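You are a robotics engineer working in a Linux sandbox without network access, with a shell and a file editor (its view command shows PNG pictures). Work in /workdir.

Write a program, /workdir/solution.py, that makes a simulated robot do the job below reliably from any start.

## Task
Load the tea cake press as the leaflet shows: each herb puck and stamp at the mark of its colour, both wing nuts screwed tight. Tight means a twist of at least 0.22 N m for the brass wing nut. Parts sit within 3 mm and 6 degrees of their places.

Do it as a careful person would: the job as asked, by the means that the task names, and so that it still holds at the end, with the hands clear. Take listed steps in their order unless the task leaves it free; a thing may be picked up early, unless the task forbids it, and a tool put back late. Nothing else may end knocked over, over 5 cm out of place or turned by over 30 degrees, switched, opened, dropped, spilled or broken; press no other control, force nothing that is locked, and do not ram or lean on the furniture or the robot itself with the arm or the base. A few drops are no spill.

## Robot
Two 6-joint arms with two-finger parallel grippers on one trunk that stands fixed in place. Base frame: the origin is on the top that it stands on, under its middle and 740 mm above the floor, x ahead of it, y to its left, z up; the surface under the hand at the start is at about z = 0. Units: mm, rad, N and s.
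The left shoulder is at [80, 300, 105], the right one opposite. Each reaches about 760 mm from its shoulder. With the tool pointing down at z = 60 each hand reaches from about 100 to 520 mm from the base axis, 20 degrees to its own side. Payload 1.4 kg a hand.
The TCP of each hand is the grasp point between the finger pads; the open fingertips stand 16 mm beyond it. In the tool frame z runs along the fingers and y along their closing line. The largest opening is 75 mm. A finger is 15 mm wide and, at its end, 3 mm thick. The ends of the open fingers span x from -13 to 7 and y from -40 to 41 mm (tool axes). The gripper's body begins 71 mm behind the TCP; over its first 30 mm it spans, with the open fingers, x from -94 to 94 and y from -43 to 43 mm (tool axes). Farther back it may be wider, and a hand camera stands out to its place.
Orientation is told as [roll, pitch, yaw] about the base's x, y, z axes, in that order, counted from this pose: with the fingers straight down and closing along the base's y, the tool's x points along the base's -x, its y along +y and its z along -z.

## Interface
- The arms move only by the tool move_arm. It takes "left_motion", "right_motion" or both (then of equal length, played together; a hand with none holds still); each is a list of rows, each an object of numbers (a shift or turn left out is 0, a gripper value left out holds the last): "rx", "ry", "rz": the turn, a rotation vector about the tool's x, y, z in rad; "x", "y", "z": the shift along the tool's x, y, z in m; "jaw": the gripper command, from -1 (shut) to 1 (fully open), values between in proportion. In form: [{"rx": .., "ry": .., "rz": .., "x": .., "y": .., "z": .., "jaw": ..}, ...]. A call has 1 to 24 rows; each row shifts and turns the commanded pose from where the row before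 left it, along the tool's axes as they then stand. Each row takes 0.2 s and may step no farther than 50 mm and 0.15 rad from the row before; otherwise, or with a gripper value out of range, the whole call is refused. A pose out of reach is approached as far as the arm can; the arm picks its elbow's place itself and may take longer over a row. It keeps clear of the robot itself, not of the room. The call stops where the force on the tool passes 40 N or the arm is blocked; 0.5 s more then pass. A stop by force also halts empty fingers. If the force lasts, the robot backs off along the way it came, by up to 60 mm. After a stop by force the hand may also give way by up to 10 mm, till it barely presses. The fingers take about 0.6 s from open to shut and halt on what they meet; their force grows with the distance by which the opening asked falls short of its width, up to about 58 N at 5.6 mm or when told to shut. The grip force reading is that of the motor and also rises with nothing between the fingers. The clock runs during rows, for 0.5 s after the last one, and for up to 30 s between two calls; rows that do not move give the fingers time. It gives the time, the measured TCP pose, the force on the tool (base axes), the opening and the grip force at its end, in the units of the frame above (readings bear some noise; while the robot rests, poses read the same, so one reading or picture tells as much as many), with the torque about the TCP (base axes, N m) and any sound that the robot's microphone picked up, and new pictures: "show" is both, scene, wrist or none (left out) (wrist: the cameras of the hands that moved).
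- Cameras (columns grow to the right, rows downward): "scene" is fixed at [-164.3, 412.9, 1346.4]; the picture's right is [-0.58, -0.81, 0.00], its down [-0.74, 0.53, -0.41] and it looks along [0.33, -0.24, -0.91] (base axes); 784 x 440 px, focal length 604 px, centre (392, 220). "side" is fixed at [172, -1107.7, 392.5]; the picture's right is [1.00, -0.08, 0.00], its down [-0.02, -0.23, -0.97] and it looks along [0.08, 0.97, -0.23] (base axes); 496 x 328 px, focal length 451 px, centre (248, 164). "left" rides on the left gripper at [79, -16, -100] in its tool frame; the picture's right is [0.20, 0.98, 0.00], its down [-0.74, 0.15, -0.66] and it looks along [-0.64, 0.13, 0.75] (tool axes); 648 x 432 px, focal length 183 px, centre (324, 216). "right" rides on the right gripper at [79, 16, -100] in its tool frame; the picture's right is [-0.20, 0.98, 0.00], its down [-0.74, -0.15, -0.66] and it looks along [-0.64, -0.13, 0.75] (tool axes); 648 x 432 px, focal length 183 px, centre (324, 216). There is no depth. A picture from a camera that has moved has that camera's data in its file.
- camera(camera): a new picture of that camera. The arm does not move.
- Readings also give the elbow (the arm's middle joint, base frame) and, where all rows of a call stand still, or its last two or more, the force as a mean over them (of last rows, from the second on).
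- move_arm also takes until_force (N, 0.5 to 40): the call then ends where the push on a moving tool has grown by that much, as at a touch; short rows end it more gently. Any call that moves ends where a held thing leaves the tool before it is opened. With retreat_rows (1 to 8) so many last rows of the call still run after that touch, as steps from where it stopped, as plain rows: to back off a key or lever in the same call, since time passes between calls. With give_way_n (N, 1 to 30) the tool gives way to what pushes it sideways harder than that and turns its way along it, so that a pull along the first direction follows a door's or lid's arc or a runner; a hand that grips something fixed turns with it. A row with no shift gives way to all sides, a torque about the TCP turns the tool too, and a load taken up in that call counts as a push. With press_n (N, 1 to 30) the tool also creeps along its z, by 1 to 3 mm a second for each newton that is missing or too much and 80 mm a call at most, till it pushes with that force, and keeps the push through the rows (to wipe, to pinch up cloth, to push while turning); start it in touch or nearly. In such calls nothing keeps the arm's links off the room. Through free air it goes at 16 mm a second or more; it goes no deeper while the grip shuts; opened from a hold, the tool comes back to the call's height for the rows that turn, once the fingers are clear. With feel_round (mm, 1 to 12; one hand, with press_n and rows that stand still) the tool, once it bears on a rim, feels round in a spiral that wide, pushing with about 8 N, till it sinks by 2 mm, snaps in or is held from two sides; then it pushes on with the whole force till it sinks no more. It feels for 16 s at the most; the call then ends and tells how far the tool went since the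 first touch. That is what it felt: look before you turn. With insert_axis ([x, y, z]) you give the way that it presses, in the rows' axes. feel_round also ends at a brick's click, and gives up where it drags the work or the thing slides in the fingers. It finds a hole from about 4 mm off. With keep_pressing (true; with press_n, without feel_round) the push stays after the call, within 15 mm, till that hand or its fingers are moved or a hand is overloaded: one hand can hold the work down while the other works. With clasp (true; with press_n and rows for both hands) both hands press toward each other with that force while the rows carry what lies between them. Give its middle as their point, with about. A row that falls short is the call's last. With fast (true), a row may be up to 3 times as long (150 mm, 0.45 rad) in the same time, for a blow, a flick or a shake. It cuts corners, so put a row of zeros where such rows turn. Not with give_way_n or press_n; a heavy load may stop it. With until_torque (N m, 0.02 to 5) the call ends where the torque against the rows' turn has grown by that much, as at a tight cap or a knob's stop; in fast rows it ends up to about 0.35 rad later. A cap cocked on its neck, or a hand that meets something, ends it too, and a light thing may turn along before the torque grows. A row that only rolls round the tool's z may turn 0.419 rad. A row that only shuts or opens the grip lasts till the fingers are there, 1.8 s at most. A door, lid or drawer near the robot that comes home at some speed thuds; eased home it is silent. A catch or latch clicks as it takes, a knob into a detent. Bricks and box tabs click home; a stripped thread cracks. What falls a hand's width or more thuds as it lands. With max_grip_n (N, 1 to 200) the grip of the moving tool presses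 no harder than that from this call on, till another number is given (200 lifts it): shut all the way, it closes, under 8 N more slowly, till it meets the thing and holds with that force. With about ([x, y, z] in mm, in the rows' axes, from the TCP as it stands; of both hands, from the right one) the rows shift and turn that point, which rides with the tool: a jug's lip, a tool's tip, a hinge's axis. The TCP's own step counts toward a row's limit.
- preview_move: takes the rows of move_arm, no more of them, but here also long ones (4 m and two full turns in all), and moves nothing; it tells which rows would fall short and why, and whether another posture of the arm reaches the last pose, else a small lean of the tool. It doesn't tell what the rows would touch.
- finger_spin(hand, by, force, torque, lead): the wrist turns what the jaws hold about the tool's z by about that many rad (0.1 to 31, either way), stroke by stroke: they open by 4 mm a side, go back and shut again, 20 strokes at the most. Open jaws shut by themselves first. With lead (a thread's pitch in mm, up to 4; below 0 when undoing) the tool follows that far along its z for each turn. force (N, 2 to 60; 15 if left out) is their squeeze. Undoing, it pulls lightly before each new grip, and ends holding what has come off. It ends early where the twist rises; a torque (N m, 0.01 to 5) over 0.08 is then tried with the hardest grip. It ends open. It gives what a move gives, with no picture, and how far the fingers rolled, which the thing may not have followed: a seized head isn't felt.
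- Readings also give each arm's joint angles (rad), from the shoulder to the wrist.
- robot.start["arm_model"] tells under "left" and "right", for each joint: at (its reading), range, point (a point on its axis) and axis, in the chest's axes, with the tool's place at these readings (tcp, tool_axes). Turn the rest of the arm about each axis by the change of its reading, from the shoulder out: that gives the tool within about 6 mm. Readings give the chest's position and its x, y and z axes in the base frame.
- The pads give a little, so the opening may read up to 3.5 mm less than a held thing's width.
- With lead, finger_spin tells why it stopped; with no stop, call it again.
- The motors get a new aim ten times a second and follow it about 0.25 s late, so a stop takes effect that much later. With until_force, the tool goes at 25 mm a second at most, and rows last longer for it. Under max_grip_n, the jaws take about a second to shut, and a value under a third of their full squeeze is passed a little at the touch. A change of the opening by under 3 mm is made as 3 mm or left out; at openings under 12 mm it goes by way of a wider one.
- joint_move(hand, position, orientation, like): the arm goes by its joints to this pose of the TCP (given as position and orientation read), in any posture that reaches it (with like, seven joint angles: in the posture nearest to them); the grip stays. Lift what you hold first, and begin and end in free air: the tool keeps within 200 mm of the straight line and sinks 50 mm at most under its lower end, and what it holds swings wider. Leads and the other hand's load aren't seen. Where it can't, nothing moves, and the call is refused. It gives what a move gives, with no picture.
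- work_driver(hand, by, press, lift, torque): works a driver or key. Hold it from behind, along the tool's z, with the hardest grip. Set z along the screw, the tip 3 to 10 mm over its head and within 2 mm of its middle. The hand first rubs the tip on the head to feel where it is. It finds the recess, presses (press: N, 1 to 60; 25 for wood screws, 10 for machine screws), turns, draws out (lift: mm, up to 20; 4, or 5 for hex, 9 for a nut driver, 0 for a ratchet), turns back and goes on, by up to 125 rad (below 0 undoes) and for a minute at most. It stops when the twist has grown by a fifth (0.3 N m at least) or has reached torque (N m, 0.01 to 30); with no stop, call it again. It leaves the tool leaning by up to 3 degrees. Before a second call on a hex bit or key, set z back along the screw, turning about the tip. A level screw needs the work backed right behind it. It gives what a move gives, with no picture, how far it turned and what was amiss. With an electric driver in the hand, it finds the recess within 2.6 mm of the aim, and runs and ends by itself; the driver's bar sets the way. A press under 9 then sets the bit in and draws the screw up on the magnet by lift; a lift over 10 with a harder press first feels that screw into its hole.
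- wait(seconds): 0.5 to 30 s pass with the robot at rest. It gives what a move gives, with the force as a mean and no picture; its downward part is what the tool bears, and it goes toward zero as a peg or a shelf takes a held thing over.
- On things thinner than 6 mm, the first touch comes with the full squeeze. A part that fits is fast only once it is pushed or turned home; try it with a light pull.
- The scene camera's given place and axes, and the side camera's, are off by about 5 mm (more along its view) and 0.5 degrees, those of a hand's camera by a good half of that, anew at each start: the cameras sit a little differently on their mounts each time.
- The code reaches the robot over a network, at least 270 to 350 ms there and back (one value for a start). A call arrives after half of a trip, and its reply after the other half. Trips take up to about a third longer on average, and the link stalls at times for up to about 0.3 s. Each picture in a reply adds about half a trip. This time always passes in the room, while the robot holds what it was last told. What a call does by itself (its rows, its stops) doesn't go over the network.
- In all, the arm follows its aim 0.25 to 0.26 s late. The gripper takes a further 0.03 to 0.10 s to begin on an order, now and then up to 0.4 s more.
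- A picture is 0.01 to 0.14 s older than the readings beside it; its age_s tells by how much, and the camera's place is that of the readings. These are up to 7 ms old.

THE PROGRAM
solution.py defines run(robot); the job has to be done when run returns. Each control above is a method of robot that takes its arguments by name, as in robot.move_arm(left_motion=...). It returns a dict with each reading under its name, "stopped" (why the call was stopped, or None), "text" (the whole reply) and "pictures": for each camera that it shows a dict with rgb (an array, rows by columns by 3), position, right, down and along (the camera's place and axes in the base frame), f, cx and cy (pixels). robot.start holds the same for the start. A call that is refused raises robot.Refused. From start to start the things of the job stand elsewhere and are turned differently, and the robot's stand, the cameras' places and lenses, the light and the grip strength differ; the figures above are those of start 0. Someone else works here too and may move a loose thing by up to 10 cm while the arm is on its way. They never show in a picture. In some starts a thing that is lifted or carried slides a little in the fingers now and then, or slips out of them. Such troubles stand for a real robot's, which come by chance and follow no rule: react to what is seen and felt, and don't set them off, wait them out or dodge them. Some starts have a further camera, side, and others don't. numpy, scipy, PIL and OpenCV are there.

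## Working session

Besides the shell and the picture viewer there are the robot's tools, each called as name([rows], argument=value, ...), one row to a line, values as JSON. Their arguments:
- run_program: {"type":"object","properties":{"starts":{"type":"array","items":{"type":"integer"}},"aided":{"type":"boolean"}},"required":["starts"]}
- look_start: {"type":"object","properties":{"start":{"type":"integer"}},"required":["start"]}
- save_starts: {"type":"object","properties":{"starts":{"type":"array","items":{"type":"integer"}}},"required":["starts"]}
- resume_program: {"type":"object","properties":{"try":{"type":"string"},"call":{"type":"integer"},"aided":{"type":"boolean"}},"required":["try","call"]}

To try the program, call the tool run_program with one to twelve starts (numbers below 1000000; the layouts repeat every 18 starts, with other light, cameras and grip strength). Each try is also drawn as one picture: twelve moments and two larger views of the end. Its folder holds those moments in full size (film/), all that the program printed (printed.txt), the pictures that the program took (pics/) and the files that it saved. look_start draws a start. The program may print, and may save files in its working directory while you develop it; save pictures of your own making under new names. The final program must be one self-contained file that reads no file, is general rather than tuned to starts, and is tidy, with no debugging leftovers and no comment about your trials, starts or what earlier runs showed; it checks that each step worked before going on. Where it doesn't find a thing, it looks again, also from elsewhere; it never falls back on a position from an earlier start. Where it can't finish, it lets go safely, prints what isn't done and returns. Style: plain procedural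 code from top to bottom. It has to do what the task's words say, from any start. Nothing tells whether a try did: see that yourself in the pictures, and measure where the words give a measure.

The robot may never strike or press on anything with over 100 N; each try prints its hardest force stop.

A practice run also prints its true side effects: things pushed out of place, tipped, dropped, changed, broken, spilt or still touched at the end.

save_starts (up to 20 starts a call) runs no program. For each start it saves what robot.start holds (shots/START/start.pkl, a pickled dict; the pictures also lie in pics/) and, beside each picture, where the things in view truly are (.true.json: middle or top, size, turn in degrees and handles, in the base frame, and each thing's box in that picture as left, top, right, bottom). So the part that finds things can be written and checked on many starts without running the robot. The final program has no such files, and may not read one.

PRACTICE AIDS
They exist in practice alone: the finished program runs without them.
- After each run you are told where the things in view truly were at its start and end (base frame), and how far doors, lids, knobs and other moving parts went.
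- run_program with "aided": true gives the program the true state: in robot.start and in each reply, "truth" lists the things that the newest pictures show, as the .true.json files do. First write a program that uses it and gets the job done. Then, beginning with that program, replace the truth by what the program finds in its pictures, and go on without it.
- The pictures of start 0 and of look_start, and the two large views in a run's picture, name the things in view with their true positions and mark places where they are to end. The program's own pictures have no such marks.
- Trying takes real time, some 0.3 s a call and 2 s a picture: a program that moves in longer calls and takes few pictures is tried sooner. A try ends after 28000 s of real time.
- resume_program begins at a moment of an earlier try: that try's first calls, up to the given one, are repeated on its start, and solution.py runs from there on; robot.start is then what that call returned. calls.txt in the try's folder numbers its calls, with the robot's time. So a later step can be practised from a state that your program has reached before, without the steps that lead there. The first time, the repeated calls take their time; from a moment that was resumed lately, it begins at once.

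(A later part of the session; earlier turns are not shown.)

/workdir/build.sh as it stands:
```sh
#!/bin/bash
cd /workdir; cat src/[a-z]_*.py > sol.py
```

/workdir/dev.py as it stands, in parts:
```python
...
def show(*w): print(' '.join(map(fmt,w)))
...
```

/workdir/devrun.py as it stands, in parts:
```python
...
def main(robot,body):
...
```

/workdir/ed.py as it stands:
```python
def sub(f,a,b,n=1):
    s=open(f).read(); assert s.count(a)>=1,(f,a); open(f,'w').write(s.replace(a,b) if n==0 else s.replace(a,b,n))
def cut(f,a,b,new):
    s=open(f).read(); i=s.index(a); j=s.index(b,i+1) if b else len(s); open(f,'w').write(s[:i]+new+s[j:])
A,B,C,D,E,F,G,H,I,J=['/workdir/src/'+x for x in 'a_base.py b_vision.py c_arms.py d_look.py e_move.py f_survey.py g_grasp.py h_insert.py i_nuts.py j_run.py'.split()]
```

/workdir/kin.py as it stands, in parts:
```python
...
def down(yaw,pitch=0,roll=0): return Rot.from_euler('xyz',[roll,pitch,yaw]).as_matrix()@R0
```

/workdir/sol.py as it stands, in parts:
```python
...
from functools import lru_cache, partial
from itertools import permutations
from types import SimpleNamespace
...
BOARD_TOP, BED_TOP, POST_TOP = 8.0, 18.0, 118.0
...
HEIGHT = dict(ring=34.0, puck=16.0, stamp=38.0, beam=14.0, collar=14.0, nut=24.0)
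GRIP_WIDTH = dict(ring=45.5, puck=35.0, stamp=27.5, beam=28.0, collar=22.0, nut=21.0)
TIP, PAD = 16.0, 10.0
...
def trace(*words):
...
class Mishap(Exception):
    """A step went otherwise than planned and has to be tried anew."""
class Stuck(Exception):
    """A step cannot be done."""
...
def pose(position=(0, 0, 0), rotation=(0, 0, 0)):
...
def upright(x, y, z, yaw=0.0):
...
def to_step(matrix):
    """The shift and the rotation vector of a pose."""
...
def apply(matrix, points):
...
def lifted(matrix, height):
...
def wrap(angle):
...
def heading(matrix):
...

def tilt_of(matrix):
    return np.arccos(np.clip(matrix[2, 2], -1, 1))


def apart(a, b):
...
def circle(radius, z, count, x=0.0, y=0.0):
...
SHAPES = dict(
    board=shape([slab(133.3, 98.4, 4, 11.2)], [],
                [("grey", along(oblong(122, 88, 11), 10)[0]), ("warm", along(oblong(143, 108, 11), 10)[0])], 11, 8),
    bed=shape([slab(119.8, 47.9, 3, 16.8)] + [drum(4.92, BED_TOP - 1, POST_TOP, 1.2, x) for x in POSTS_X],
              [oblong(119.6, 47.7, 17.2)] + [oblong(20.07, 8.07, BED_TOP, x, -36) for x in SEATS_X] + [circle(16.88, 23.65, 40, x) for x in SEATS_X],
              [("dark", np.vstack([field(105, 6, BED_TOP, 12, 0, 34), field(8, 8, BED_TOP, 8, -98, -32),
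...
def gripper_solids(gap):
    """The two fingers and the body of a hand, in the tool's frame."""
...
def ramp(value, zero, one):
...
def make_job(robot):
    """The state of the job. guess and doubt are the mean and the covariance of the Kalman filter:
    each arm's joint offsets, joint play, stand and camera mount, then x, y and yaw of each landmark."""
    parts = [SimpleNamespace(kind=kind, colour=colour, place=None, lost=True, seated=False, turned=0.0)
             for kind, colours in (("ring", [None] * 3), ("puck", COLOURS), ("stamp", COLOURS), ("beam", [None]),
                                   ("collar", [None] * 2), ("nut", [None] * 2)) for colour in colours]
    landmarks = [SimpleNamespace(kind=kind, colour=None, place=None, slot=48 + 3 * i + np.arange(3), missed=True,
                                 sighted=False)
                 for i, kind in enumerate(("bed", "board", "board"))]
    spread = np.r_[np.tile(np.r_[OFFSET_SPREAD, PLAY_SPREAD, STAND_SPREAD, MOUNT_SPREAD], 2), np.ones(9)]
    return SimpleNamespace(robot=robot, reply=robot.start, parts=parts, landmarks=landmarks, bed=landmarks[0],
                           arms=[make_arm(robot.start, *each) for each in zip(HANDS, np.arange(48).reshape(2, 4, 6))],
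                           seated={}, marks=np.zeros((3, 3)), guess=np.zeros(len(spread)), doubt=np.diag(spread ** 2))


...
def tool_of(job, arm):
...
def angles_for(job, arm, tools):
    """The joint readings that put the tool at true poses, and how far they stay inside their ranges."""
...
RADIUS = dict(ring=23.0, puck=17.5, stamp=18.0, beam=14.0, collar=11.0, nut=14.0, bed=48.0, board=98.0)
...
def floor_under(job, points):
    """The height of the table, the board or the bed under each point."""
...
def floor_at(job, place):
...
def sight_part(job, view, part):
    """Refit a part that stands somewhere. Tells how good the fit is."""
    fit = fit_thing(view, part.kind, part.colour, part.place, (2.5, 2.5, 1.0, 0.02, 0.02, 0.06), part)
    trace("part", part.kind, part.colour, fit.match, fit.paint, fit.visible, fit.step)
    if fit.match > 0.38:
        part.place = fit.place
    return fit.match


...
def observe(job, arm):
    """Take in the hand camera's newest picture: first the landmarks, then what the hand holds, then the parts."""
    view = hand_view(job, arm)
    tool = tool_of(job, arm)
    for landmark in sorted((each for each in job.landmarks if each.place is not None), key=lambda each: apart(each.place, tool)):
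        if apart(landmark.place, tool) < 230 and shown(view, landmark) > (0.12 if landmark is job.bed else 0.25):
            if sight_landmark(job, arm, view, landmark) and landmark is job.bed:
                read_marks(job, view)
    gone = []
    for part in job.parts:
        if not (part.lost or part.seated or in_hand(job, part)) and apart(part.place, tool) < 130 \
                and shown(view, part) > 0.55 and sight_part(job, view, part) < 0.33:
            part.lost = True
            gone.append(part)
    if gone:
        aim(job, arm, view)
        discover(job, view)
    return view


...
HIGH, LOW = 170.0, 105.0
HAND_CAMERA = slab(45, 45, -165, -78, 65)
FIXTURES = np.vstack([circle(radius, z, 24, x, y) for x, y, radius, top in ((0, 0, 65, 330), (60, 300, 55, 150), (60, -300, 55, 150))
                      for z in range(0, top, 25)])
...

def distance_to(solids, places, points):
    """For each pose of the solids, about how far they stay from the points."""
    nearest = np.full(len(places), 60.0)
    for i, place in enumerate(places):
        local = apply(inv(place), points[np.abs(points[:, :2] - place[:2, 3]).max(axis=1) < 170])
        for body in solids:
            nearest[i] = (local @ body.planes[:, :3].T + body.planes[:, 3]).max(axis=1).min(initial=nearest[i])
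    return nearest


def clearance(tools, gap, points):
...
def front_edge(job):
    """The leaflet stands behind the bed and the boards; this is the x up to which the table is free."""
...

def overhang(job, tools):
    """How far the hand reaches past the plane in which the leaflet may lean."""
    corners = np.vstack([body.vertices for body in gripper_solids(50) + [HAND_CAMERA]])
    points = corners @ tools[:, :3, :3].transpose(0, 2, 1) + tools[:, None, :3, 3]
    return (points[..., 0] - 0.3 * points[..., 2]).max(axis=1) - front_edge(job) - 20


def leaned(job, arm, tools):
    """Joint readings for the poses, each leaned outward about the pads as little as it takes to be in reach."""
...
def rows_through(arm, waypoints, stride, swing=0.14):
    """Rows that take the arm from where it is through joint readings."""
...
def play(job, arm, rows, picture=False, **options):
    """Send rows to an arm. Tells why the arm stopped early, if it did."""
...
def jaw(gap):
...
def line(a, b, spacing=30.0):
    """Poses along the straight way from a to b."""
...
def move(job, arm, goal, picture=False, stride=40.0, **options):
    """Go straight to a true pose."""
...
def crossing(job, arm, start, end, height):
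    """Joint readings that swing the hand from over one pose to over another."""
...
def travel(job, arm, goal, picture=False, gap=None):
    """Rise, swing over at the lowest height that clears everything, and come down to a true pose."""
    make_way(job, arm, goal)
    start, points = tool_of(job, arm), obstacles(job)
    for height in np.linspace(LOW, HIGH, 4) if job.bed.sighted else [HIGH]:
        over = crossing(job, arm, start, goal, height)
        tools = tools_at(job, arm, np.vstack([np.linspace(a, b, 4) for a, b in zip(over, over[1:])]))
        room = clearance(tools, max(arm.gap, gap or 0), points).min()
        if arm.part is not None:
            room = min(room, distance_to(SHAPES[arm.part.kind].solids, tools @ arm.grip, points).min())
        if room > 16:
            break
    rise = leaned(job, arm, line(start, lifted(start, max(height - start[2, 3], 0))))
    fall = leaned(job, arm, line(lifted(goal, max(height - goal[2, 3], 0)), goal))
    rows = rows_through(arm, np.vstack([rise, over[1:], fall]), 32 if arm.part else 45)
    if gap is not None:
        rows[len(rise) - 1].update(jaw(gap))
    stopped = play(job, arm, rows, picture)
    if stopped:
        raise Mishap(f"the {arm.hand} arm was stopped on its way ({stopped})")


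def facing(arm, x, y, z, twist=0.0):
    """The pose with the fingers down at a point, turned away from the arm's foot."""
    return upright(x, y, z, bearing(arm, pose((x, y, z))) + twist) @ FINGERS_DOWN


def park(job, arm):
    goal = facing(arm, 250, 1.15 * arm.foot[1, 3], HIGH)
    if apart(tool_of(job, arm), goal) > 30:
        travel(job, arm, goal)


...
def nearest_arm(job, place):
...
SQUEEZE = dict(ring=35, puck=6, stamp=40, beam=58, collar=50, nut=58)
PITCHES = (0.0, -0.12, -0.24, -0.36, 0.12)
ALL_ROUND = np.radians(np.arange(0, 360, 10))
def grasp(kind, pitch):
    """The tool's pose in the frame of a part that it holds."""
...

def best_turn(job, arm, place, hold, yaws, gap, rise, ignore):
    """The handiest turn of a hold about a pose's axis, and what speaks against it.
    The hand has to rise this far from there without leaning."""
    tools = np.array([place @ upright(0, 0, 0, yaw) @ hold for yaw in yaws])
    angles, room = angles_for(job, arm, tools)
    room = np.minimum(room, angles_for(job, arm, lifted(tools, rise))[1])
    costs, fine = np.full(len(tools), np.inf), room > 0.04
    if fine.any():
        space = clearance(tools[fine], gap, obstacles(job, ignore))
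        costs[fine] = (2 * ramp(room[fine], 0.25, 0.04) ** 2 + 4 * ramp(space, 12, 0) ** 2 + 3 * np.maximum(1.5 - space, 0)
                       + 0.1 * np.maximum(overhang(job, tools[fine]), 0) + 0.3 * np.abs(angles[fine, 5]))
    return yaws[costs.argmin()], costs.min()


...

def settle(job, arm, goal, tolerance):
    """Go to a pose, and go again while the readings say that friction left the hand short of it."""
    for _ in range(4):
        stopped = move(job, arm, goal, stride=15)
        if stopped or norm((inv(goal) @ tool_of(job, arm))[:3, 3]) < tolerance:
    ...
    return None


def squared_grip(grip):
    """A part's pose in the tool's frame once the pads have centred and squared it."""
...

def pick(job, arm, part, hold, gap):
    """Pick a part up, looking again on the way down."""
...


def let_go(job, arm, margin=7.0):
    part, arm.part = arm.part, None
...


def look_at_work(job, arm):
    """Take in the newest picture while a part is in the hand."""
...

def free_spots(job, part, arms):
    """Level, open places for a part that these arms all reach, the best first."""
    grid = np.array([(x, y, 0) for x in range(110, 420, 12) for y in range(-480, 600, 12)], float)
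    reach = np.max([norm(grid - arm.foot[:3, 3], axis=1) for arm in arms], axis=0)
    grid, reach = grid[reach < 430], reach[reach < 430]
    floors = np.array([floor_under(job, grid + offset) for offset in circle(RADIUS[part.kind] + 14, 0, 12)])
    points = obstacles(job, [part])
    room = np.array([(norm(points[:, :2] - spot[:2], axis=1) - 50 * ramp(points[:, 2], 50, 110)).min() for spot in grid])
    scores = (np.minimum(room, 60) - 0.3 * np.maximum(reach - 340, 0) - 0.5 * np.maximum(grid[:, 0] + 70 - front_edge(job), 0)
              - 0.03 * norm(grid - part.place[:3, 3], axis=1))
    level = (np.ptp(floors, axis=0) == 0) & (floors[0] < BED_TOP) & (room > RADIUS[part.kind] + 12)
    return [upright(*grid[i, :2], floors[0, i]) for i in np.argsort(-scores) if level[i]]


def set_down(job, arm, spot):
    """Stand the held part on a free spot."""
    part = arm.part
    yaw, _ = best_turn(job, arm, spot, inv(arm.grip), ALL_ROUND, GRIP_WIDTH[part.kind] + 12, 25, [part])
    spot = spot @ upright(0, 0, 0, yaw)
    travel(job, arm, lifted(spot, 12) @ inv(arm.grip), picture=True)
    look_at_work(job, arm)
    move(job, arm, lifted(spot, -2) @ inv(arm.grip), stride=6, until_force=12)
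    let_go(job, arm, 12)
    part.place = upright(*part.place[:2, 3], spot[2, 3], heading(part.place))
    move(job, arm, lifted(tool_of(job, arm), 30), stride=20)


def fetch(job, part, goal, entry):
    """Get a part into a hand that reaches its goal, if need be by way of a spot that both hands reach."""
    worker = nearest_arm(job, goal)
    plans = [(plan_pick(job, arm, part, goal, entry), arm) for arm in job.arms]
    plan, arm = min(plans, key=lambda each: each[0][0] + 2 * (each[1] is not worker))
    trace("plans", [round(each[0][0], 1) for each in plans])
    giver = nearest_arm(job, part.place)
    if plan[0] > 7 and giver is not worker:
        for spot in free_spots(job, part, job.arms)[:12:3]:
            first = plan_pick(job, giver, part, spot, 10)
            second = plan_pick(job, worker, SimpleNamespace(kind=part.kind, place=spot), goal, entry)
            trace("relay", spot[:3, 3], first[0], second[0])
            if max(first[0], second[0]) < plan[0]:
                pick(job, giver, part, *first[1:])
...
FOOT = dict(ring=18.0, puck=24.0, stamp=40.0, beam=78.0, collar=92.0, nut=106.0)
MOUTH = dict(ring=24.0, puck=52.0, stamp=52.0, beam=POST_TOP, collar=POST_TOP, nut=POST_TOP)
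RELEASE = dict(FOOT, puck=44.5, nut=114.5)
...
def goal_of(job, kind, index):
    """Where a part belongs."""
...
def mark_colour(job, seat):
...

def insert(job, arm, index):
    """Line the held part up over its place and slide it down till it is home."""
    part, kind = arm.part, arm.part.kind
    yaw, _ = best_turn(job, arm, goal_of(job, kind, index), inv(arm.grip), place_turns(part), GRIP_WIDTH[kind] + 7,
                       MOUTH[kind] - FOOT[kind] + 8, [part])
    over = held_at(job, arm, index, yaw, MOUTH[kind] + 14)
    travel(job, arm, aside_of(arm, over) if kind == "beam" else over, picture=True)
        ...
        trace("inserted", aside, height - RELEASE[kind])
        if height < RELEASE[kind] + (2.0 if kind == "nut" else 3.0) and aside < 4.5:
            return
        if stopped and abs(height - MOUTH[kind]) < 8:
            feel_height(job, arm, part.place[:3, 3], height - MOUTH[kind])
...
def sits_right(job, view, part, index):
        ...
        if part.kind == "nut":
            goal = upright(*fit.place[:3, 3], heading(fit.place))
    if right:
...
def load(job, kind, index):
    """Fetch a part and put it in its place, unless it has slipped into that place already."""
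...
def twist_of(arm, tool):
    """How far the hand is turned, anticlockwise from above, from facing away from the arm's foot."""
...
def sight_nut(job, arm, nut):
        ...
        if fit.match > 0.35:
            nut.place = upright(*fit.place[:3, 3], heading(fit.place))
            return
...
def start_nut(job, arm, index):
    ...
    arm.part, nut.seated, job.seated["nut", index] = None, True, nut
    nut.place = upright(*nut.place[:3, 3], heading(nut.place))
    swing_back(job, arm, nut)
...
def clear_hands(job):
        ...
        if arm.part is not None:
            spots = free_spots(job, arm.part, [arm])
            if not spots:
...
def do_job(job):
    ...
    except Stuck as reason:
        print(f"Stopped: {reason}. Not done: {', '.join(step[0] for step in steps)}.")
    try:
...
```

```bash
cd /workdir; cat solution.py; ls runs | tail -15; cat runs/024_start11/printed.txt | head -40 | cut -c1-300; cat t_ins.py
```

```text
import sys,pickle,re
sys.path.insert(0,'/workdir')
import sol
from sol import *
def run(robot):
    job=make_job(robot); out=[]
    for arm in job.arms: travel(job,arm,facing(arm,190,np.sign(arm.foot[1,3])*465,HIGH))
    arm=job.arms[1]
    def test(tool):
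        ang,room=angles_for(job,arm,np.array([lifted(tool,h) for h in (110,80,50,25,0)]))
        if room[2:].min()<0.03: return 'j'
        ang=ang[room>0.01]
        way=list(np.linspace(arm.angles,ang[0],7)[1:])+list(ang[1:])
        T=[arm.read,*forward(arm,np.array(way))[0]]
        rows=[dict(zip(("x","y","z","rx","ry","rz"),(to_step(inv(a)@b_)/(1000,1000,1000,1,1,1)).tolist())) for a,b_ in zip(T,T[1:])]
        t=robot.preview_move(**{arm.hand+'_motion':rows})['text']
        return 'b' if 'body' in t else 'O' if 'every row' in t else '?'
    for roll in (0,-0.25,0.25):
      print('roll',roll)
      for pitch in (0,0.15,0.3,0.45,0.6):
        print(pitch,''.join(test(upright(144,-269,0,np.radians(36+d))@pose((0,0,9.5),(roll,0,0))@pose(rotation=(0,pitch,0))@FINGERS_DOWN@pose((0,0,-PAD))) for d in range(-130,101,10)))
017_start21
017_start24
017_start27
018_start21
019_start21
020_start21
021_start21
022_start36
022_start37
022_start40
022_start41
022_start43
022_start47
023_start11
024_start11
roll 0
0 bbbbbbbbObbbbbbbbbbbbbbb
0.15 bbbbbbbbObbbbbbbbbbbbbbb
0.3 bbbbbbbbOObbbbbbbbbbbbbb
0.45 bbbbbbbbOOObbbbbbbbbbbbb
0.6 bbbbbbbbOOOOObbbbbbbbbbb
roll -0.25
0 bbbbbbbbOObbbbbbbbbbbbbb
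0.15 bbbbbbbbOOObbbbbbbbbbbbb
0.3 bbbbbbbbOOOObbbbbbbbbbbb
0.45 bbbbbbbbOOOOObbbbbbbbbbb
0.6 bbbbbbOOOOOOOObbbbbbbbbb
roll 0.25
0 bbbbbbbbbbbbbbbbbbbbbbbb
0.15 bbbbbbbbbbbbbbbbbbbbbbbb
0.3 bbbbbbbbbbbbbbbbbbbbbbbb
0.45 bbbbbbbbbbbbbbbObbbbbbbb
0.6 bbbbbbbbbbbOOOOOOObbbbbb
"""compact insertion log: t_ins.py run from to"""
import sys,re
from collections import defaultdict
run,a,b=sys.argv[1],int(sys.argv[2]),int(sys.argv[3]); D=defaultdict(list)
for l in open(f'runs/{run}/trace.txt'):
    w=l.split()
    if w and w[0].isdigit() and a<=int(w[0])<=b: D[int(w[0])].append(l[len(w[0])+1:].strip())
kind=None
for n,ls in D.items():
    o=[]
    for l in ls:
        if l.startswith('held'): kind=l.split()[1]
    for l in ls:
        w=l.split()
        if w[0]=='>':
            m=re.search(r'\[([^\]]*)\] F \[([^\]]*)\].*gap (\S+) \S+ ?(.*)',l); o.append(f"{w[2][0]}{w[3]}{'u' if 'until' in l else ''} z{m[1].split()[2]} F[{m[2]}] g{m[3][:-1]} {'STOP' if m[4] else ''}")
        elif w[0]=='TRUTH' and w[1]==kind: o.append('T'+' '.join(w[2:5])+'t'+w[6])
        elif w[0]=='landmark' and w[1]=='bed': o.append(f'bed {w[2]}/{w[3]}/{w[4]}')
        elif w[0]=='held': o.append(f'h {w[2]}/{w[4]}')
        elif w[0] in('ERR','slid','inserted','MISHAP','sits','STEP','gripped','relay','plans'): o.append(l.replace('np.float64',''))
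    print(n,' '.join(o))
```

```bash
cd /workdir; ls shots | tr '\n' ' '; cat dev.py | head -60; cat t_reach.py | head -40
```

```text
0 1 10 11 12 13 14 15 16 17 2 3 4 5 6 7 8 9 import pickle,cv2,numpy as np
np.set_printoptions(precision=2,suppress=True,linewidth=170)
def loadlog(p):
    L=pickle.load(open(p,'rb'))
    for r in L:
        for q in r.get('pictures',{}).values():
            if q['rgb'].ndim<3: q['rgb']=cv2.imdecode(q['rgb'],1)
    return L
def fmt(w):
    if isinstance(w,(float,np.floating)): return '%.2f'%w
    if isinstance(w,np.ndarray):
        if w.shape==(6,): return '['+' '.join('%.1f'%x for x in w[:3])+' | '+' '.join('%.1f'%np.degrees(x) for x in w[3:])+']'
        return '['+' '.join('%.1f'%x for x in w.ravel())+']'
    return str(w)
def show(*w): print(' '.join(map(fmt,w)))
COL=dict(hawthorn='red',chrysanthemum='yellow',mint='green',red='red',yellow='yellow',green='green')
def tt(t):
    import sol
    k=t['name'].split()[-1]
    return k,COL.get(t['name'].split()[0]) if k in('puck','stamp') else None,sol.upright(*t['centre'][:2],max(0,t['foot_top_z'][0]),np.radians(t['yaw']))
def overlay(job,view,rgb,z=2):
    import sol
    im=cv2.resize(rgb[:,:,::-1],None,fx=z,fy=z,interpolation=cv2.INTER_CUBIC)
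    for t in job.parts+job.landmarks:
        if t.place is None: continue
        pl=np.linalg.inv(view.camera)@t.place
        P=sol.outline(t.kind,np.linalg.inv(pl)[:3,3])[0]
        if not len(P): continue
        P=sol.apply(pl,P); P=P[sol.in_sight(view,P,t)]
        for u in (sol.project(view,P)+.5)*z-.5: cv2.circle(im,(int(u[0]*16),int(u[1]*16)),12,(255,0,255),-1,cv2.LINE_AA,4)
    return im
import pickle,sol
from sol import *
from dev import *
BEDS=[(353,119,-90),(317,130,-160),(257,182,135),(279,140,-3),(333,181,79),(234,87,159),(271,82,-161),(311,202,18),(218,80,-25),(240,153,170),(280,177,-7),(171,103,179),(336,160,-129),(224,89,144),(235,133,95),(279,154,26),(215,135,142),(228,106,-32)]
L=loadlog('runs/008_start1/log.pkl'); job=make_job(SimpleNamespace(start=L[0]))
print(job.arms[0].limits)
T=np.radians(np.arange(-120,121,5))
for n,(x,y,a) in enumerate(BEDS):
    for px in POSTS_X:
        p=(upright(x,y,0,np.radians(a))@pose((px,0,114.5)))[:3,3]; out=[]
        for arm in job.arms:
            r=norm(p[:2]-arm.foot[:2,3]); o='r%3d'%r
            if r>470: out.append(o); continue
            for pitch in (0,-.24,-.36):
                b=bearing(arm,pose(p))
                tools=np.array([upright(*p,b+t)@grasp('nut',pitch) for t in T])
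                q,room=angles_for(job,arm,tools); m=np.minimum(q-arm.limits[:,0],arm.limits[:,1]-q)
                k=np.abs(T)<=np.radians(91)
                o+=' | %5.2f %s'%(room[k].min(), np.nanmin(m[k],axis=0).argmin() if room[k].min()>-1 else '-')
            out.append(o)
        print(n,p[:2].round(),*out,sep='   ')
```

```bash
cd /workdir; ls shots/0 shots/0/pics; cat > t_lay.py <<'E'
import json,glob,numpy as np
for n in range(18):
    seen={}
    for f in glob.glob(f'shots/{n}/**/*.true.json',recursive=True):
        d=json.load(open(f)); d=d if isinstance(d,list) else d.get('things',d)
        for t in d: seen[t['name']+str(np.round(np.array(t['centre'][:2])/4))]=t
    o=[]
    for t in seen.values():
        k=t['name'].split()[-1]
        if k not in 'ring puck stamp beam collar nut'.split(): continue
        x,y=t['centre'][:2]; r=min(np.hypot(x-60,y-300),np.hypot(x-60,y+300)); r0=np.hypot(x,y)
        if r<175 or r0<160 or t['tilt']>3: o.append(f"{k}({x},{y}) r{r:.0f} t{r0:.0f} y{t['yaw']} tilt{t['tilt']}")
    print(n,len(seen),'; '.join(o))
E
python t_lay.py
```

```text
shots/0:
pics
start.pkl

shots/0/pics:
000_left.json
000_left.png
000_left.true.json
000_right.json
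000_right.png
000_right.true.json
000_scene.json
000_scene.png
000_scene.true.json
000_side.json
000_side.png
000_side.true.json
0 16 
1 16 
2 16 
3 16 
4 16 nut(226.0,-259.0) r171 t344 y120.0 tilt0
5 16 
6 16 ring(176.0,431.0) r175 t466 y-113.0 tilt0; ring(181.0,329.0) r124 t376 y-90.0 tilt0; nut(198.0,-249.0) r147 t318 y-177.0 tilt0
7 16 
8 16 ring(179.0,340.0) r126 t384 y-1.0 tilt0; ring(172.0,255.0) r121 t308 y-56.0 tilt0; collar(169.0,-218.0) r136 t276 y-9.0 tilt0; nut(207.0,-307.0) r147 t370 y-130.0 tilt0
9 16 
10 16 
11 16 ring(202.0,400.0) r174 t448 y154.0 tilt0; ring(177.0,300.0) r117 t348 y-101.0 tilt0; nut(144.0,-269.0) r90 t305 y36.0 tilt16
12 16 
13 16 collar(215.0,-231.0) r170 t316 y34.0 tilt0; nut(228.0,-279.0) r169 t360 y-165.0 tilt0
14 16 collar(173.0,-203.0) r149 t267 y120.0 tilt0
15 16 
16 16 ring(186.0,415.0) r171 t455 y-86.0 tilt0; ring(192.0,332.0) r136 t384 y-86.0 tilt0; collar(160.0,-224.0) r126 t275 y-33.0 tilt0; nut(207.0,-287.0) r148 t354 y-20.0 tilt0
17 16 nut(192.0,-333.0) r136 t384 y46.0 tilt0
```

```bash
cd /workdir; python - <<'E'
import json,cv2,numpy as np
for c in ('scene','right','side'):
    try: d=json.load(open(f'shots/11/pics/000_{c}.true.json'))
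    except Exception as e: print(c,e); continue
    d=d if isinstance(d,list) else d.get('things',d)
    for t in d:
        if 'nut' in t['name'] or 'board' in t['name'] or 'tray' in t['name']: print(c,t)
a=cv2.imread('shots/11/pics/000_scene.png'); b=cv2.imread('shots/11/pics/000_right.png')
cv2.imwrite('v/a.png',np.vstack([cv2.resize(a,None,fx=1.5,fy=1.5,interpolation=cv2.INTER_CUBIC),cv2.resize(b,(1176,784),interpolation=cv2.INTER_CUBIC)]))
E
```

```text
scene {'name': 'brass wing nut', 'centre': [202.0, -83.0, 20.0], 'size': [48.0, 19.0, 24.0], 'yaw': -139.0, 'tilt': 0, 'foot_top_z': [8.0, 32.0], 'box': [476, 224, 497, 246]}
scene {'name': 'brass wing nut', 'centre': [144.0, -269.0, 14.0], 'size': [48.0, 19.0, 24.0], 'yaw': 36.0, 'tilt': 16, 'foot_top_z': [-4.0, 32.0], 'box': [584, 258, 603, 283]}
right {'name': 'brass wing nut', 'centre': [202.0, -83.0, 20.0], 'size': [48.0, 19.0, 24.0], 'yaw': -139.0, 'tilt': 0, 'foot_top_z': [8.0, 32.0]}
right {'name': 'brass wing nut', 'centre': [144.0, -269.0, 14.0], 'size': [48.0, 19.0, 24.0], 'yaw': 36.0, 'tilt': 16, 'foot_top_z': [-4.0, 32.0]}
side {'name': 'brass wing nut', 'centre': [202.0, -83.0, 20.0], 'size': [48.0, 19.0, 24.0], 'yaw': -139.0, 'tilt': 0, 'foot_top_z': [8.0, 32.0], 'box': [226, 209, 249, 228]}
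side {'name': 'brass wing nut', 'centre': [144.0, -269.0, 14.0], 'size': [48.0, 19.0, 24.0], 'yaw': 36.0, 'tilt': 16, 'foot_top_z': [-4.0, 32.0], 'box': [174, 268, 206, 296]}
```

View /workdir/v/a.png

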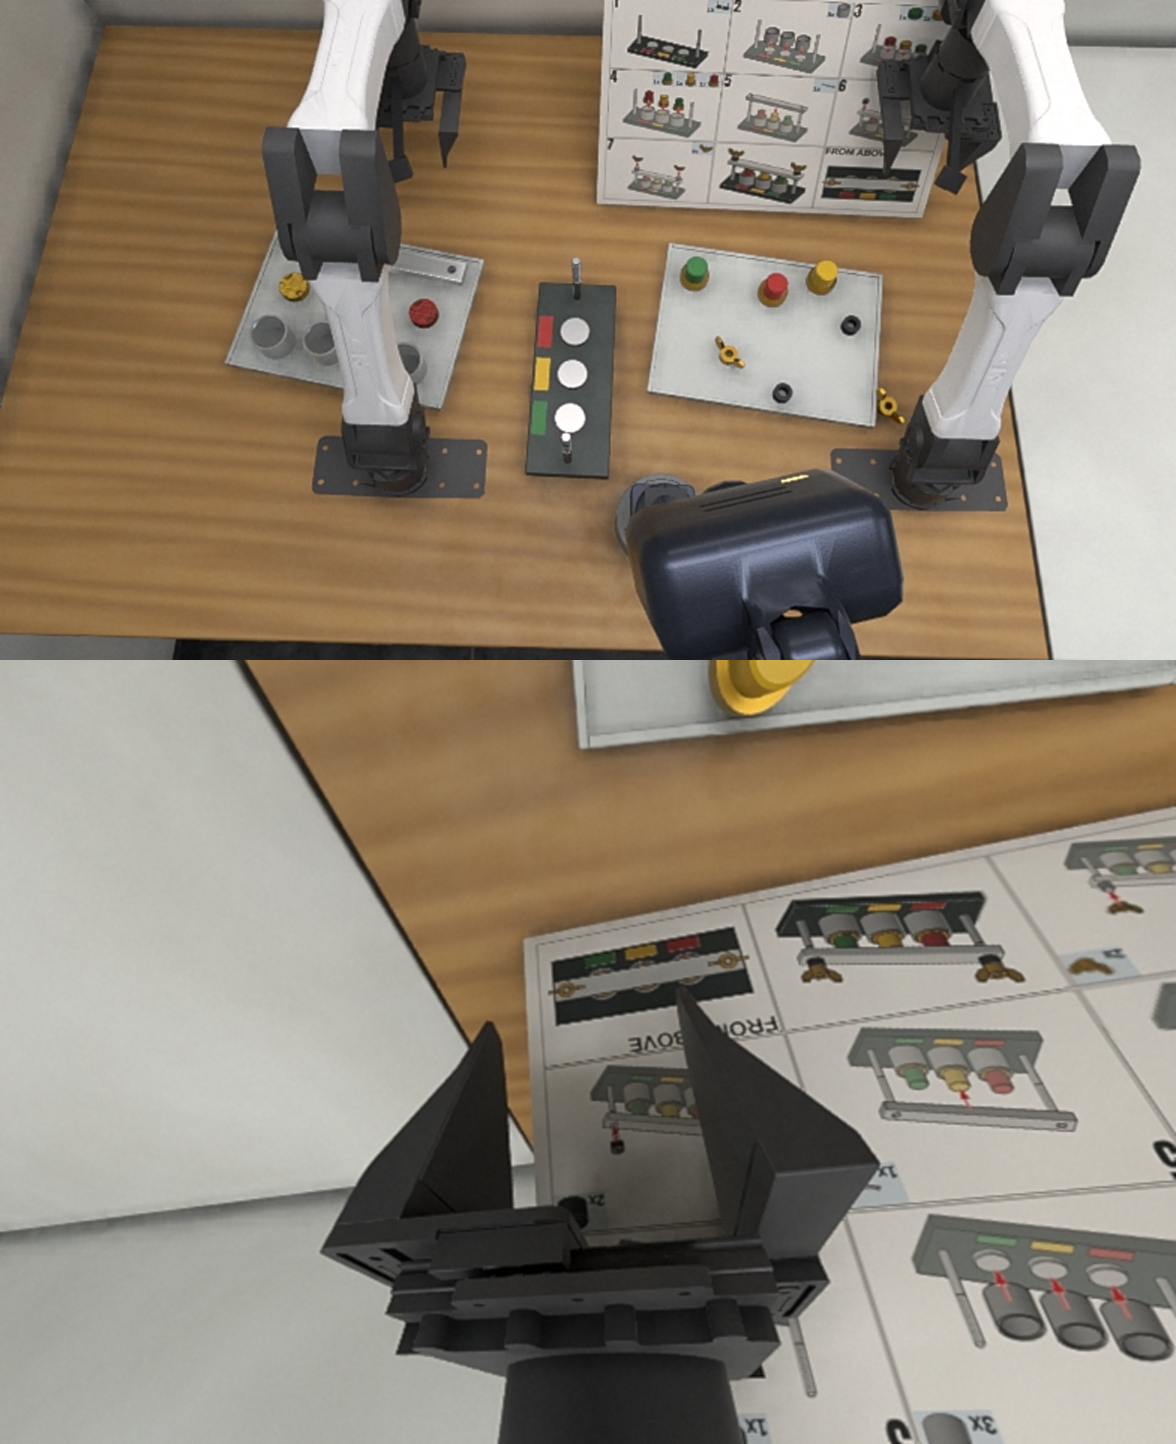

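```bash
cd /workdir; python - <<'E'
import pickle,sol
from sol import *
from dev import *
L=pickle.load(open('runs/022_start47/log.pkl','rb'))
job=pickle.loads(L[-1]['job'])
for l in job.landmarks: show(l.kind,l.place[:3,3],np.degrees(heading(l.place)))
nut=upright(144,-269,0,np.radians(36))
for l in job.landmarks[1:]:
    q=inv(l.place)@nut; show(q[:3,3],np.degrees(heading(q)))
for r in L[:12]:
    print(r['call'][:2],list(r['pictures']),[ (t['centre'],t.get('box')) for t in r.get('truth',[]) if 'nut' in t['name']])
print([t['name'] for t in L[0]['truth']])
E
python - <<'E'
import cv2
a=cv2.imread('/workdir/shots/11/pics/000_scene.png')[235:305,555:635]; b=cv2.imread('/workdir/shots/11/pics/000_side.png')[245:315,150:230]
import numpy as np
cv2.imwrite('/workdir/v/a.png',cv2.resize(np.hstack([a,b]),None,fx=7,fy=7,interpolation=cv2.INTER_CUBIC))
E
```

```text
bed [173.6 104.7 0.0] 178.95
board [239.1 -133.8 0.0] 82.66
board [251.6 372.3 0.0] 79.56
[-146.2 77.0 0.0] -46.66
[-650.2 -10.5 0.0] -43.56
(0, 'start') ['scene', 'right', 'left', 'side'] [([202.0, -83.0, 20.0], None), ([144.0, -269.0, 14.0], None)]
(1, 'move_arm') ['left'] [([202.0, -83.0, 20.0], None), ([144.0, -269.0, 14.0], None)]
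(2, 'move_arm') ['right'] [([202.0, -83.0, 20.0], None), ([144.0, -269.0, 14.0], None)]
(3, 'move_arm') [] [([202.0, -83.0, 20.0], None), ([144.0, -269.0, 14.0], None)]
(4, 'move_arm') ['left'] [([202.0, -83.0, 20.0], None), ([144.0, -269.0, 14.0], None)]
(5, 'move_arm') ['left'] [([202.0, -83.0, 20.0], None), ([144.0, -269.0, 14.0], None)]
(6, 'move_arm') ['left'] [([202.0, -83.0, 20.0], None), ([144.0, -269.0, 14.0], None)]
(7, 'move_arm') [] [([202.0, -83.0, 20.0], None), ([144.0, -269.0, 14.0], None)]
(8, 'move_arm') [] [([202.0, -83.0, 20.0], None), ([144.0, -269.0, 14.0], None)]
(9, 'move_arm') [] [([202.0, -83.0, 20.0], None), ([144.0, -269.0, 14.0], None)]
(10, 'move_arm') [] [([202.0, -83.0, 20.0], None), ([144.0, -269.0, 14.0], None)]
(11, 'move_arm') ['left'] [([202.0, -83.0, 20.0], None), ([144.0, -269.0, 14.0], None)]
['press bed', 'mould ring', 'hawthorn puck', 'red stamp', 'mould ring', 'chrysanthemum puck', 'yellow stamp', 'mould ring', 'mint puck', 'green stamp', 'press beam', 'black collar', 'black collar', 'brass wing nut', 'brass wing nut', 'press leaflet']
```

View /workdir/v/a.png

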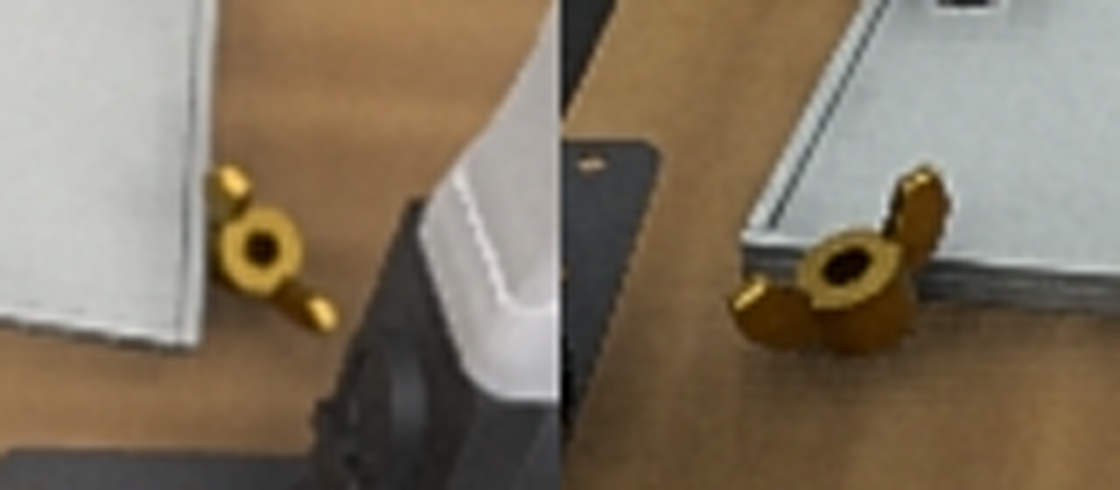

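```bash
cd /workdir; head -5 runs/024_start11/calls.txt | cut -c1-200; wc -l runs/024_start11/calls.txt; grep -h "body\|other arm" runs/022_start*/printed.txt | sort | uniq -c | sort -rn | head -5 | cut -c1-250; cat t_att.py; cat t_view.py
```

```text
1 3.4 s move_arm
2 6.9 s move_arm
3 7.3 s preview_move
4 7.8 s preview_move
5 8.2 s preview_move
362 runs/024_start11/calls.txt
import sys,glob,re
from collections import defaultdict
R=defaultdict(list)
for run in sorted(glob.glob('runs/'+sys.argv[1])):
    step=None; n=0; out=[]
    for l in open(run+'/trace.txt'):
        w=l.split()
        if len(w)>1 and w[1]=='STEP':
            if n: R[step].append(n)
            step=w[3] if w[2]=='placing' else 'nut'; n=0
        if len(w)>1 and w[1]=='inserted': n+=1
for k,v in R.items(): print(k,''.join(str(min(x,9)) for x in v))
import sys,pickle,cv2,sol
from sol import *
from dev import *
L=loadlog(f'runs/{sys.argv[1]}/log.pkl'); by={r['call'][0]:r for r in L}
tiles=[]; z=2 if len(sys.argv)<=3 else 1
for n in map(int,sys.argv[2:]):
    r=by[n]; job=pickle.loads(by[n+1]['job']); job.reply=r
    arm=[a for a in job.arms if a.hand in r['pictures']][0]
    v=hand_view(job,arm); rgb=r['pictures'][arm.hand]['rgb']
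    im=overlay(job,v,np.uint8(np.clip(rgb*1.2,0,255)),z); cv2.putText(im,str(n),(5,20),0,.7,(0,255,255),2); tiles.append(im)
if len(tiles)>1:
    while len(tiles)%2: tiles.append(tiles[0]*0)
    tiles=[np.hstack(tiles[i:i+2]) for i in range(0,len(tiles),2)]
cv2.imwrite('v/a.png',np.vstack(tiles))
```

```bash
cd /workdir; python - <<'E'
from ed import *
# helpers
sub(A,'''def tilt_of(matrix):
    return np.arccos(np.clip(matrix[2, 2], -1, 1))
''','''def levelled(matrix):
    return upright(*matrix[:3, 3], heading(matrix))
''')
sub(C,"place=None, lost=True, seated=False, turned=0.0)","place=None, rest=None, lost=True, seated=False, turned=0.0, tried=[])")
# faint nut
sub(D,'''    """Refit a part that stands somewhere. Tells how good the fit is."""
''','''    """Refit a part that stands somewhere. Tells whether it is still there. Brass shows only faintly on wood."""
''')
sub(D,'''    if fit.match > 0.38:
        part.place = fit.place
    return fit.match
''','''    there = fit.match > (0.18 if part.kind == "nut" and floor_at(job, part.place) == 0 else 0.33)
    if fit.match > 0.38 or there and norm(fit.step[:2]) < 2:
        part.place = fit.place
    return there
''')
sub(D,"and sight_part(job, view, part) < 0.33:","and not sight_part(job, view, part):")
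# moving
cut(E,"FIXTURES = ","def distance_to",'''ROBOT = np.vstack([circle(radius, z, 24, x, y) for x, y, radius, top in ((0, 0, 65, 330), (60, 300, 55, 150), (60, -300, 55, 150))
                   for z in range(0, top, 25)])


def obstacles(job, ignore=()):
    """Points on everything that stands in the work area."""
    held = [arm.part for arm in job.arms]
    return np.vstack([apply(thing.place, SHAPES[thing.kind].hull) for thing in job.parts + job.landmarks
                      if thing.place is not None and not any(thing is other for other in [*held, *ignore])] + [np.zeros((0, 3))])


''')
sub(E,'''def overhang(job, tools):
    """How far the hand reaches past the plane in which the leaflet may lean."""
    corners = np.vstack([body.vertices for body in gripper_solids(50) + [HAND_CAMERA]])
    points = corners @ tools[:, :3, :3].transpose(0, 2, 1) + tools[:, None, :3, 3]
    return (points[..., 0] - 0.3 * points[..., 2]).max(axis=1) - front_edge(job) - 20
''','''def trespass(job, tools, gap):
    """How far the hand reaches below the floor under it, and past the plane in which the leaflet may lean."""
    corners = np.vstack([body.vertices for body in gripper_solids(round(gap)) + [HAND_CAMERA]])
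    points = corners @ tools[:, :3, :3].transpose(0, 2, 1) + tools[:, None, :3, 3]
    floors = floor_under(job, points.reshape(-1, 3)).reshape(len(tools), -1)
    return (floors - points[..., 2]).max(axis=1), (points[..., 0] - 0.3 * points[..., 2]).max(axis=1) - front_edge(job) - 20
''')
sub(E,"start, points = tool_of(job, arm), obstacles(job)","start, points = tool_of(job, arm), np.vstack([obstacles(job), ROBOT])")
sub(E,'''def facing(arm''','''def allowed(job, arm, tool):
    """Whether the robot lets the hand come down to a pose and a little aside of it; near its own body it may not."""
    if apart(tool, arm.foot) > 190 and norm(tool[:2, 3]) > 160:
        return True
    way = [*line(lifted(tool, max(HIGH - tool[2, 3], 0)), tool, 35), *(pose(shift) @ tool for shift in circle(3, 0, 4))]
    rows = rows_through(arm, np.vstack([crossing(job, arm, tool_of(job, arm), tool, HIGH)[::-2][::-1], leaned(job, arm, way)]), 1000, 3)
    return "robot's body" not in job.robot.preview_move(**{arm.hand + "_motion": rows})["text"]


def facing(arm''')
sub(E,"facing(arm, 250, 1.15 * arm.foot[1, 3], HIGH)","facing(arm, 190, 1.55 * arm.foot[1, 3], HIGH)")
sub(G,"PITCHES = (0.0, -0.12, -0.24, -0.36, 0.12)","PITCHES = (0.0, -0.12, -0.24, -0.36, 0.12, 0.24, 0.36)")
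cut(G,"def best_turn","def settle",'''def turned(place, yaws, hold):
    return np.array([place @ upright(0, 0, 0, yaw) @ hold for yaw in yaws])


def place_turns(part):
    return (0.0, np.pi) if part.kind == "beam" else ALL_ROUND


def drawbacks(job, arm, tools, part, margin, rise):
    """What speaks against each pose of a hand that is open by a margin round a part
    and has to rise this far from there without leaning."""
    angles, room = angles_for(job, arm, tools)
    room = np.minimum(room, angles_for(job, arm, lifted(tools, rise))[1])
    costs, fine, gap = np.full(len(tools), np.inf), room > 0.04, GRIP_WIDTH[part.kind] + margin
    if fine.any():
        space = clearance(tools[fine], gap, obstacles(job, [part]))
        below, beyond = trespass(job, tools[fine], gap)
        costs[fine] = (2 * ramp(room[fine], 0.25, 0.04) ** 2 + 4 * ramp(space, 12, 0) ** 2 + 3 * np.maximum(1.5 - space, 0)
                       + 3 * np.maximum(below + 1, 0) + 0.1 * np.maximum(beyond, 0) + 0.3 * np.abs(angles[fine, 5]))
    return costs


def best_turn(job, arm, place, margin, rise):
    """The handiest turn in which to put the held part at a pose."""
    yaws = place_turns(arm.part)
    tools = turned(place, yaws, inv(arm.grip))
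    costs = drawbacks(job, arm, tools, arm.part, margin, rise)
    return next((yaws[i] for i in np.argsort(costs) if np.isfinite(costs[i]) and allowed(job, arm, tools[i])), yaws[costs.argmin()])


def pick_options(job, arm, part, place, goal, entry, rough=False):
    """The ways to pick a part up at a place that also suit the pose where it is to go, the cheapest first.
    A rough hold may be higher or, on a nut, askew: good enough to move the part to a better spot."""
    askew = np.abs(wrap(2 * ALL_ROUND) / 2) * (part.kind in ("beam", "nut"))
    usable, options = askew < (1.0 if rough and part.kind == "nut" else 0.01), []
    for pitch in PITCHES:
        hold = grasp(part.kind, pitch)
        at_goal = drawbacks(job, arm, turned(goal, place_turns(part), hold), part, 7, entry + 8).min()
        for margin, higher in product((18, 9), (0, 4.5, 9) if rough and part.kind != "puck" else [0]) if np.isfinite(at_goal) else ():
            tools = turned(lifted(levelled(place), higher), ALL_ROUND[usable], hold)
            costs = (drawbacks(job, arm, tools, part, margin, 25) + at_goal + 3 * abs(pitch) + 0.05 * (18 - margin)
                     + 0.5 * higher + 3 * askew[usable] + 0.02 * np.maximum(150 - apart(place, arm.foot), 0)
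                     + sum(4 * (np.abs((tools - tool)[:, :3] / (0.3, 0.3, 0.3, 8)).max(axis=(1, 2)) < 1) for tool in part.tried))
            options += [SimpleNamespace(cost=cost, arm=arm, tool=tool, gap=GRIP_WIDTH[part.kind] + margin, way=(pitch, yaw))
                        for cost, tool, yaw in zip(costs, tools, ALL_ROUND[usable]) if cost < 40]
    return sorted(options, key=lambda option: option.cost)


def first_allowed(job, options):
    """The first of these ways to pick a part up that the robot allows."""
    refused = set()
    for option in options:
        if (option.arm.hand, option.way) not in refused and allowed(job, option.arm, option.tool):
            return option
        refused.add((option.arm.hand, option.way))
    return SimpleNamespace(cost=np.inf)


''')
cut(G,"def pick(","def let_go",'''def pick(job, part, option):
    """Pick a part up, looking again on the way down."""
    arm, tool, planned = option.arm, option.tool, levelled(part.place)
    part.tried.append(tool)
    for go, height in ((partial(travel, gap=option.gap), 24), (move, 4)):
        go(job, arm, lifted(tool, max(planned[2, 3] + HEIGHT[part.kind] + TIP - tool[2, 3], 0) + height), picture=True)
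        observe(job, arm)
        if part.lost or apart(part.place, planned) > 12:
            raise Mishap(f"the {part.kind} is not where it was")
        change = levelled(part.place) @ inv(planned) if part.kind in ("beam", "nut") else pose(part.place[:3, 3] - planned[:3, 3])
        tool, planned = change @ tool, levelled(part.place)
    settle(job, arm, tool, 1.2)
    if norm((inv(tool) @ tool_of(job, arm))[:3, 3]) > 4:
        raise Mishap(f"the hand did not get down round the {part.kind}")
    play(job, arm, [jaw(0)], max_grip_n=SQUEEZE[part.kind])
    trace("gripped", part.kind, arm.gap, to_step(inv(tool) @ tool_of(job, arm)))
    if abs(arm.gap - GRIP_WIDTH[part.kind] + 1) > 4:
        play(job, arm, [jaw(option.gap)])
        part.lost = True
        raise Mishap(f"the fingers missed the {part.kind}")
    arm.part, arm.grip = part, squared_grip(inv(tool_of(job, arm)) @ part.place)
    arm.first_grip, part.rest, part.tried = arm.grip, levelled(part.place), []
    move(job, arm, lifted(tool_of(job, arm), 20), stride=12)


''')
cut(G,"def free_spots",None,'''def free_spots(job, part, arms):
    """Level, open places for a part that these arms all reach, the best first."""
    grid = np.array([(x, y, 0) for x in range(110, 420, 12) for y in range(-480, 600, 12)], float)
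    reaches = np.array([norm(grid - arm.foot[:3, 3], axis=1) for arm in arms])
    grid, reaches = grid[reaches.max(axis=0) < 430], reaches[:, reaches.max(axis=0) < 430]
    floors = np.array([floor_under(job, grid + offset) for offset in circle(RADIUS[part.kind] + 14, 0, 12)])
    points = np.vstack([obstacles(job, [part]), ROBOT])
    room = np.array([(norm(points[:, :2] - spot[:2], axis=1) - 50 * ramp(points[:, 2], 50, 110)).min() for spot in grid])
    scores = (np.minimum(room, 60) + 25 * (floors[0] == BOARD_TOP) - 0.03 * norm(grid - part.place[:3, 3], axis=1)
              - 0.3 * np.maximum(reaches.max(axis=0) - 340, 0) - 0.5 * np.maximum(200 - reaches.min(axis=0), 0)
              - 0.5 * np.maximum(grid[:, 0] + 70 - front_edge(job), 0))
    level = (np.ptp(floors, axis=0) == 0) & (floors[0] < BED_TOP) & (room > RADIUS[part.kind] + 12)
    return [upright(*grid[i, :2], floors[0, i]) for i in np.argsort(-scores) if level[i]]


def set_down(job, arm, spot):
    """Stand the held part on a free spot."""
    part = arm.part
    spot = spot @ upright(0, 0, 0, best_turn(job, arm, spot, 12, 25))
    travel(job, arm, lifted(spot, 12) @ inv(arm.grip), picture=True)
    look_at_work(job, arm)
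    move(job, arm, lifted(spot, -2) @ inv(arm.grip), stride=6, until_force=12)
    let_go(job, arm, 12)
    part.place = upright(*part.place[:2, 3], spot[2, 3], heading(part.place))
    move(job, arm, lifted(tool_of(job, arm), 30), stride=20)


def fetch(job, part, goal, entry):
    """Get a part into a hand that reaches its goal; if it lies awkwardly, stand it on a better spot first."""
    giver, worker = nearest_arm(job, part.place), nearest_arm(job, goal)

    def best_pick(place):
        options = [option for arm in job.arms for option in pick_options(job, arm, part, place, goal, entry)]
        return first_allowed(job, sorted(options, key=lambda option: option.cost + 2 * (option.arm is not worker)))

    option = best_pick(part.place)
    trace("plans", option.cost)
    for spot in free_spots(job, part, [giver, worker])[:12:3] if option.cost > 7 and part.kind != "beam" else ():
        if best_pick(spot).cost < option.cost - 1:
            first = first_allowed(job, pick_options(job, giver, part, part.place, spot, 10, rough=True))
            trace("relay", spot[:3, 3], first.cost)
            if first.cost < option.cost - 1:
                pick(job, part, first)
                set_down(job, giver, spot)
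                option = best_pick(part.place)
            break
    if not np.isfinite(option.cost):
        raise Stuck(f"the {part.kind} lies where it cannot be gripped")
    pick(job, part, option)
    return option.arm
''')
sub(A,"from itertools import permutations","from itertools import permutations, product")
sub(H,'''    yaw, _ = best_turn(job, arm, goal_of(job, kind, index), inv(arm.grip), place_turns(part), GRIP_WIDTH[kind] + 7,
                       MOUTH[kind] - FOOT[kind] + 8, [part])
''','''    yaw, proud = best_turn(job, arm, goal_of(job, kind, index), 7, MOUTH[kind] - FOOT[kind] + 8), []
''')
sub(H,'''        if height < RELEASE[kind] + (2.0 if kind == "nut" else 3.0) and aside < 4.5:
            return
''','''        proud.append(height - RELEASE[kind])
        if aside < 4.5 and went_in(kind, proud):
            return
''')
sub(H,'''def insert(job''','''def went_in(kind, proud):
    """Whether the last of these heights above its place means that a part is in. A nut sinks only 3.5 mm
    onto its post, hardly more than a height is known, so in doubt it is compared with the earlier ones."""
    if kind != "nut":
        return proud[-1] < 3.0
    earlier = np.array(proud[:-1]) - proud[-1]
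    return proud[-1] < 1.5 or proud[-1] < 3.3 and ((earlier > 2.2).any() or (np.abs(earlier) < 0.9).sum() >= 2)


def insert(job''')
sub(H,"goal = upright(*fit.place[:3, 3], heading(fit.place))","goal = levelled(fit.place)")
sub(I,"nut.place = upright(*fit.place[:3, 3], heading(fit.place))","nut.place = levelled(fit.place)")
sub(I,"nut.place = upright(*nut.place[:3, 3], heading(nut.place))","nut.place = levelled(nut.place)")
sub(J,"spots = free_spots(job, arm.part, [arm])",'spots = [arm.part.rest] if arm.part.kind == "beam" else free_spots(job, arm.part, [arm])')
sub(J,'''print(f"Stopped: {reason}. Not done: {', '.join(step[0] for step in steps)}.")''','''print(f"Stopped: {reason}. Not done: {steps[0][0]} and the {len(steps) - 1} steps after it.")''')
E
grep -n "tilt_of\|FIXTURES\|overhang\|plan_pick" src/*.py; ./build.sh; cat > dev_solution.py <<'E'
import sys
sys.path.insert(0,'/workdir')
import devrun,sol
def run(robot): devrun.main(robot,sol.do_job)
E
cp dev_solution.py solution.py; python -c "import sol"; python -m pyflakes sol.py 2>&1 | head
```

```text
python3.13: No module named pyflakes
```

```bash
cd /workdir; python - <<'E'
from ed import *
sub(G," + 0.02 * np.maximum(150 - apart(place, arm.foot), 0)","")
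E
./build.sh; cat > t_plan.py <<'E'
import sys,pickle,time,sol
from sol import *
from dev import *
L=pickle.load(open(f'runs/{sys.argv[1]}/log.pkl','rb'))
T={l.split()[0]:l.split()[2:5] for l in open(f'runs/{sys.argv[1]}/trace.txt') if ' STEP placing' in l}
by={r['call'][0]:r for r in L}
for n,(_,kind,i) in T.items():
    job=pickle.loads(by[int(n)+1]['job']); i=int(i)-1
    for p in job.parts: p.tried=[]
    colour = mark_colour(job, i) if kind in ("puck", "stamp") else None
    part=[p for p in job.parts if (p.kind,p.colour)==(kind,colour) and not p.seated and not p.lost]
    if not part: continue
    part=part[0]; t=time.time(); o=[]
    for arm in job.arms:
        O=pick_options(job,arm,part,part.place,goal_of(job,kind,i),MOUTH[kind]-FOOT[kind])
        if O: o+=[arm.hand,O[0].cost,O[0].way[0],np.degrees(twist_of(arm,O[0].tool)),O[0].gap-GRIP_WIDTH[kind]]
    show(kind,i,*o,'t',time.time()-t)
E
python t_plan.py 022_start37
```

```text
ring 0 left 0.47 0.00 2.95 18.00 t 0.40
ring 1 left 0.72 0.00 3.35 18.00 t 0.45
ring 2 left 0.27 0.00 0.93 18.00 t 0.45
puck 0 left 13.81 0.00 1.18 18.00 t 0.35
puck 1 left 13.36 0.00 -0.64 18.00 t 0.42
puck 2 left 14.05 0.00 45.11 18.00 t 0.47
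stamp 0 left 1.84 -0.36 3.82 18.00 right 4.57 0.36 -78.10 18.00 t 0.30
stamp 1 right 1.90 -0.36 -1.23 18.00 t 0.32
beam 0 left 4.97 -0.12 53.24 9.00 t 0.08
collar 0 left 4.60 -0.24 -60.96 9.00 t 0.31
collar 1 left 3.29 -0.36 -18.59 18.00 right 3.98 -0.36 71.76 18.00 t 0.43
```

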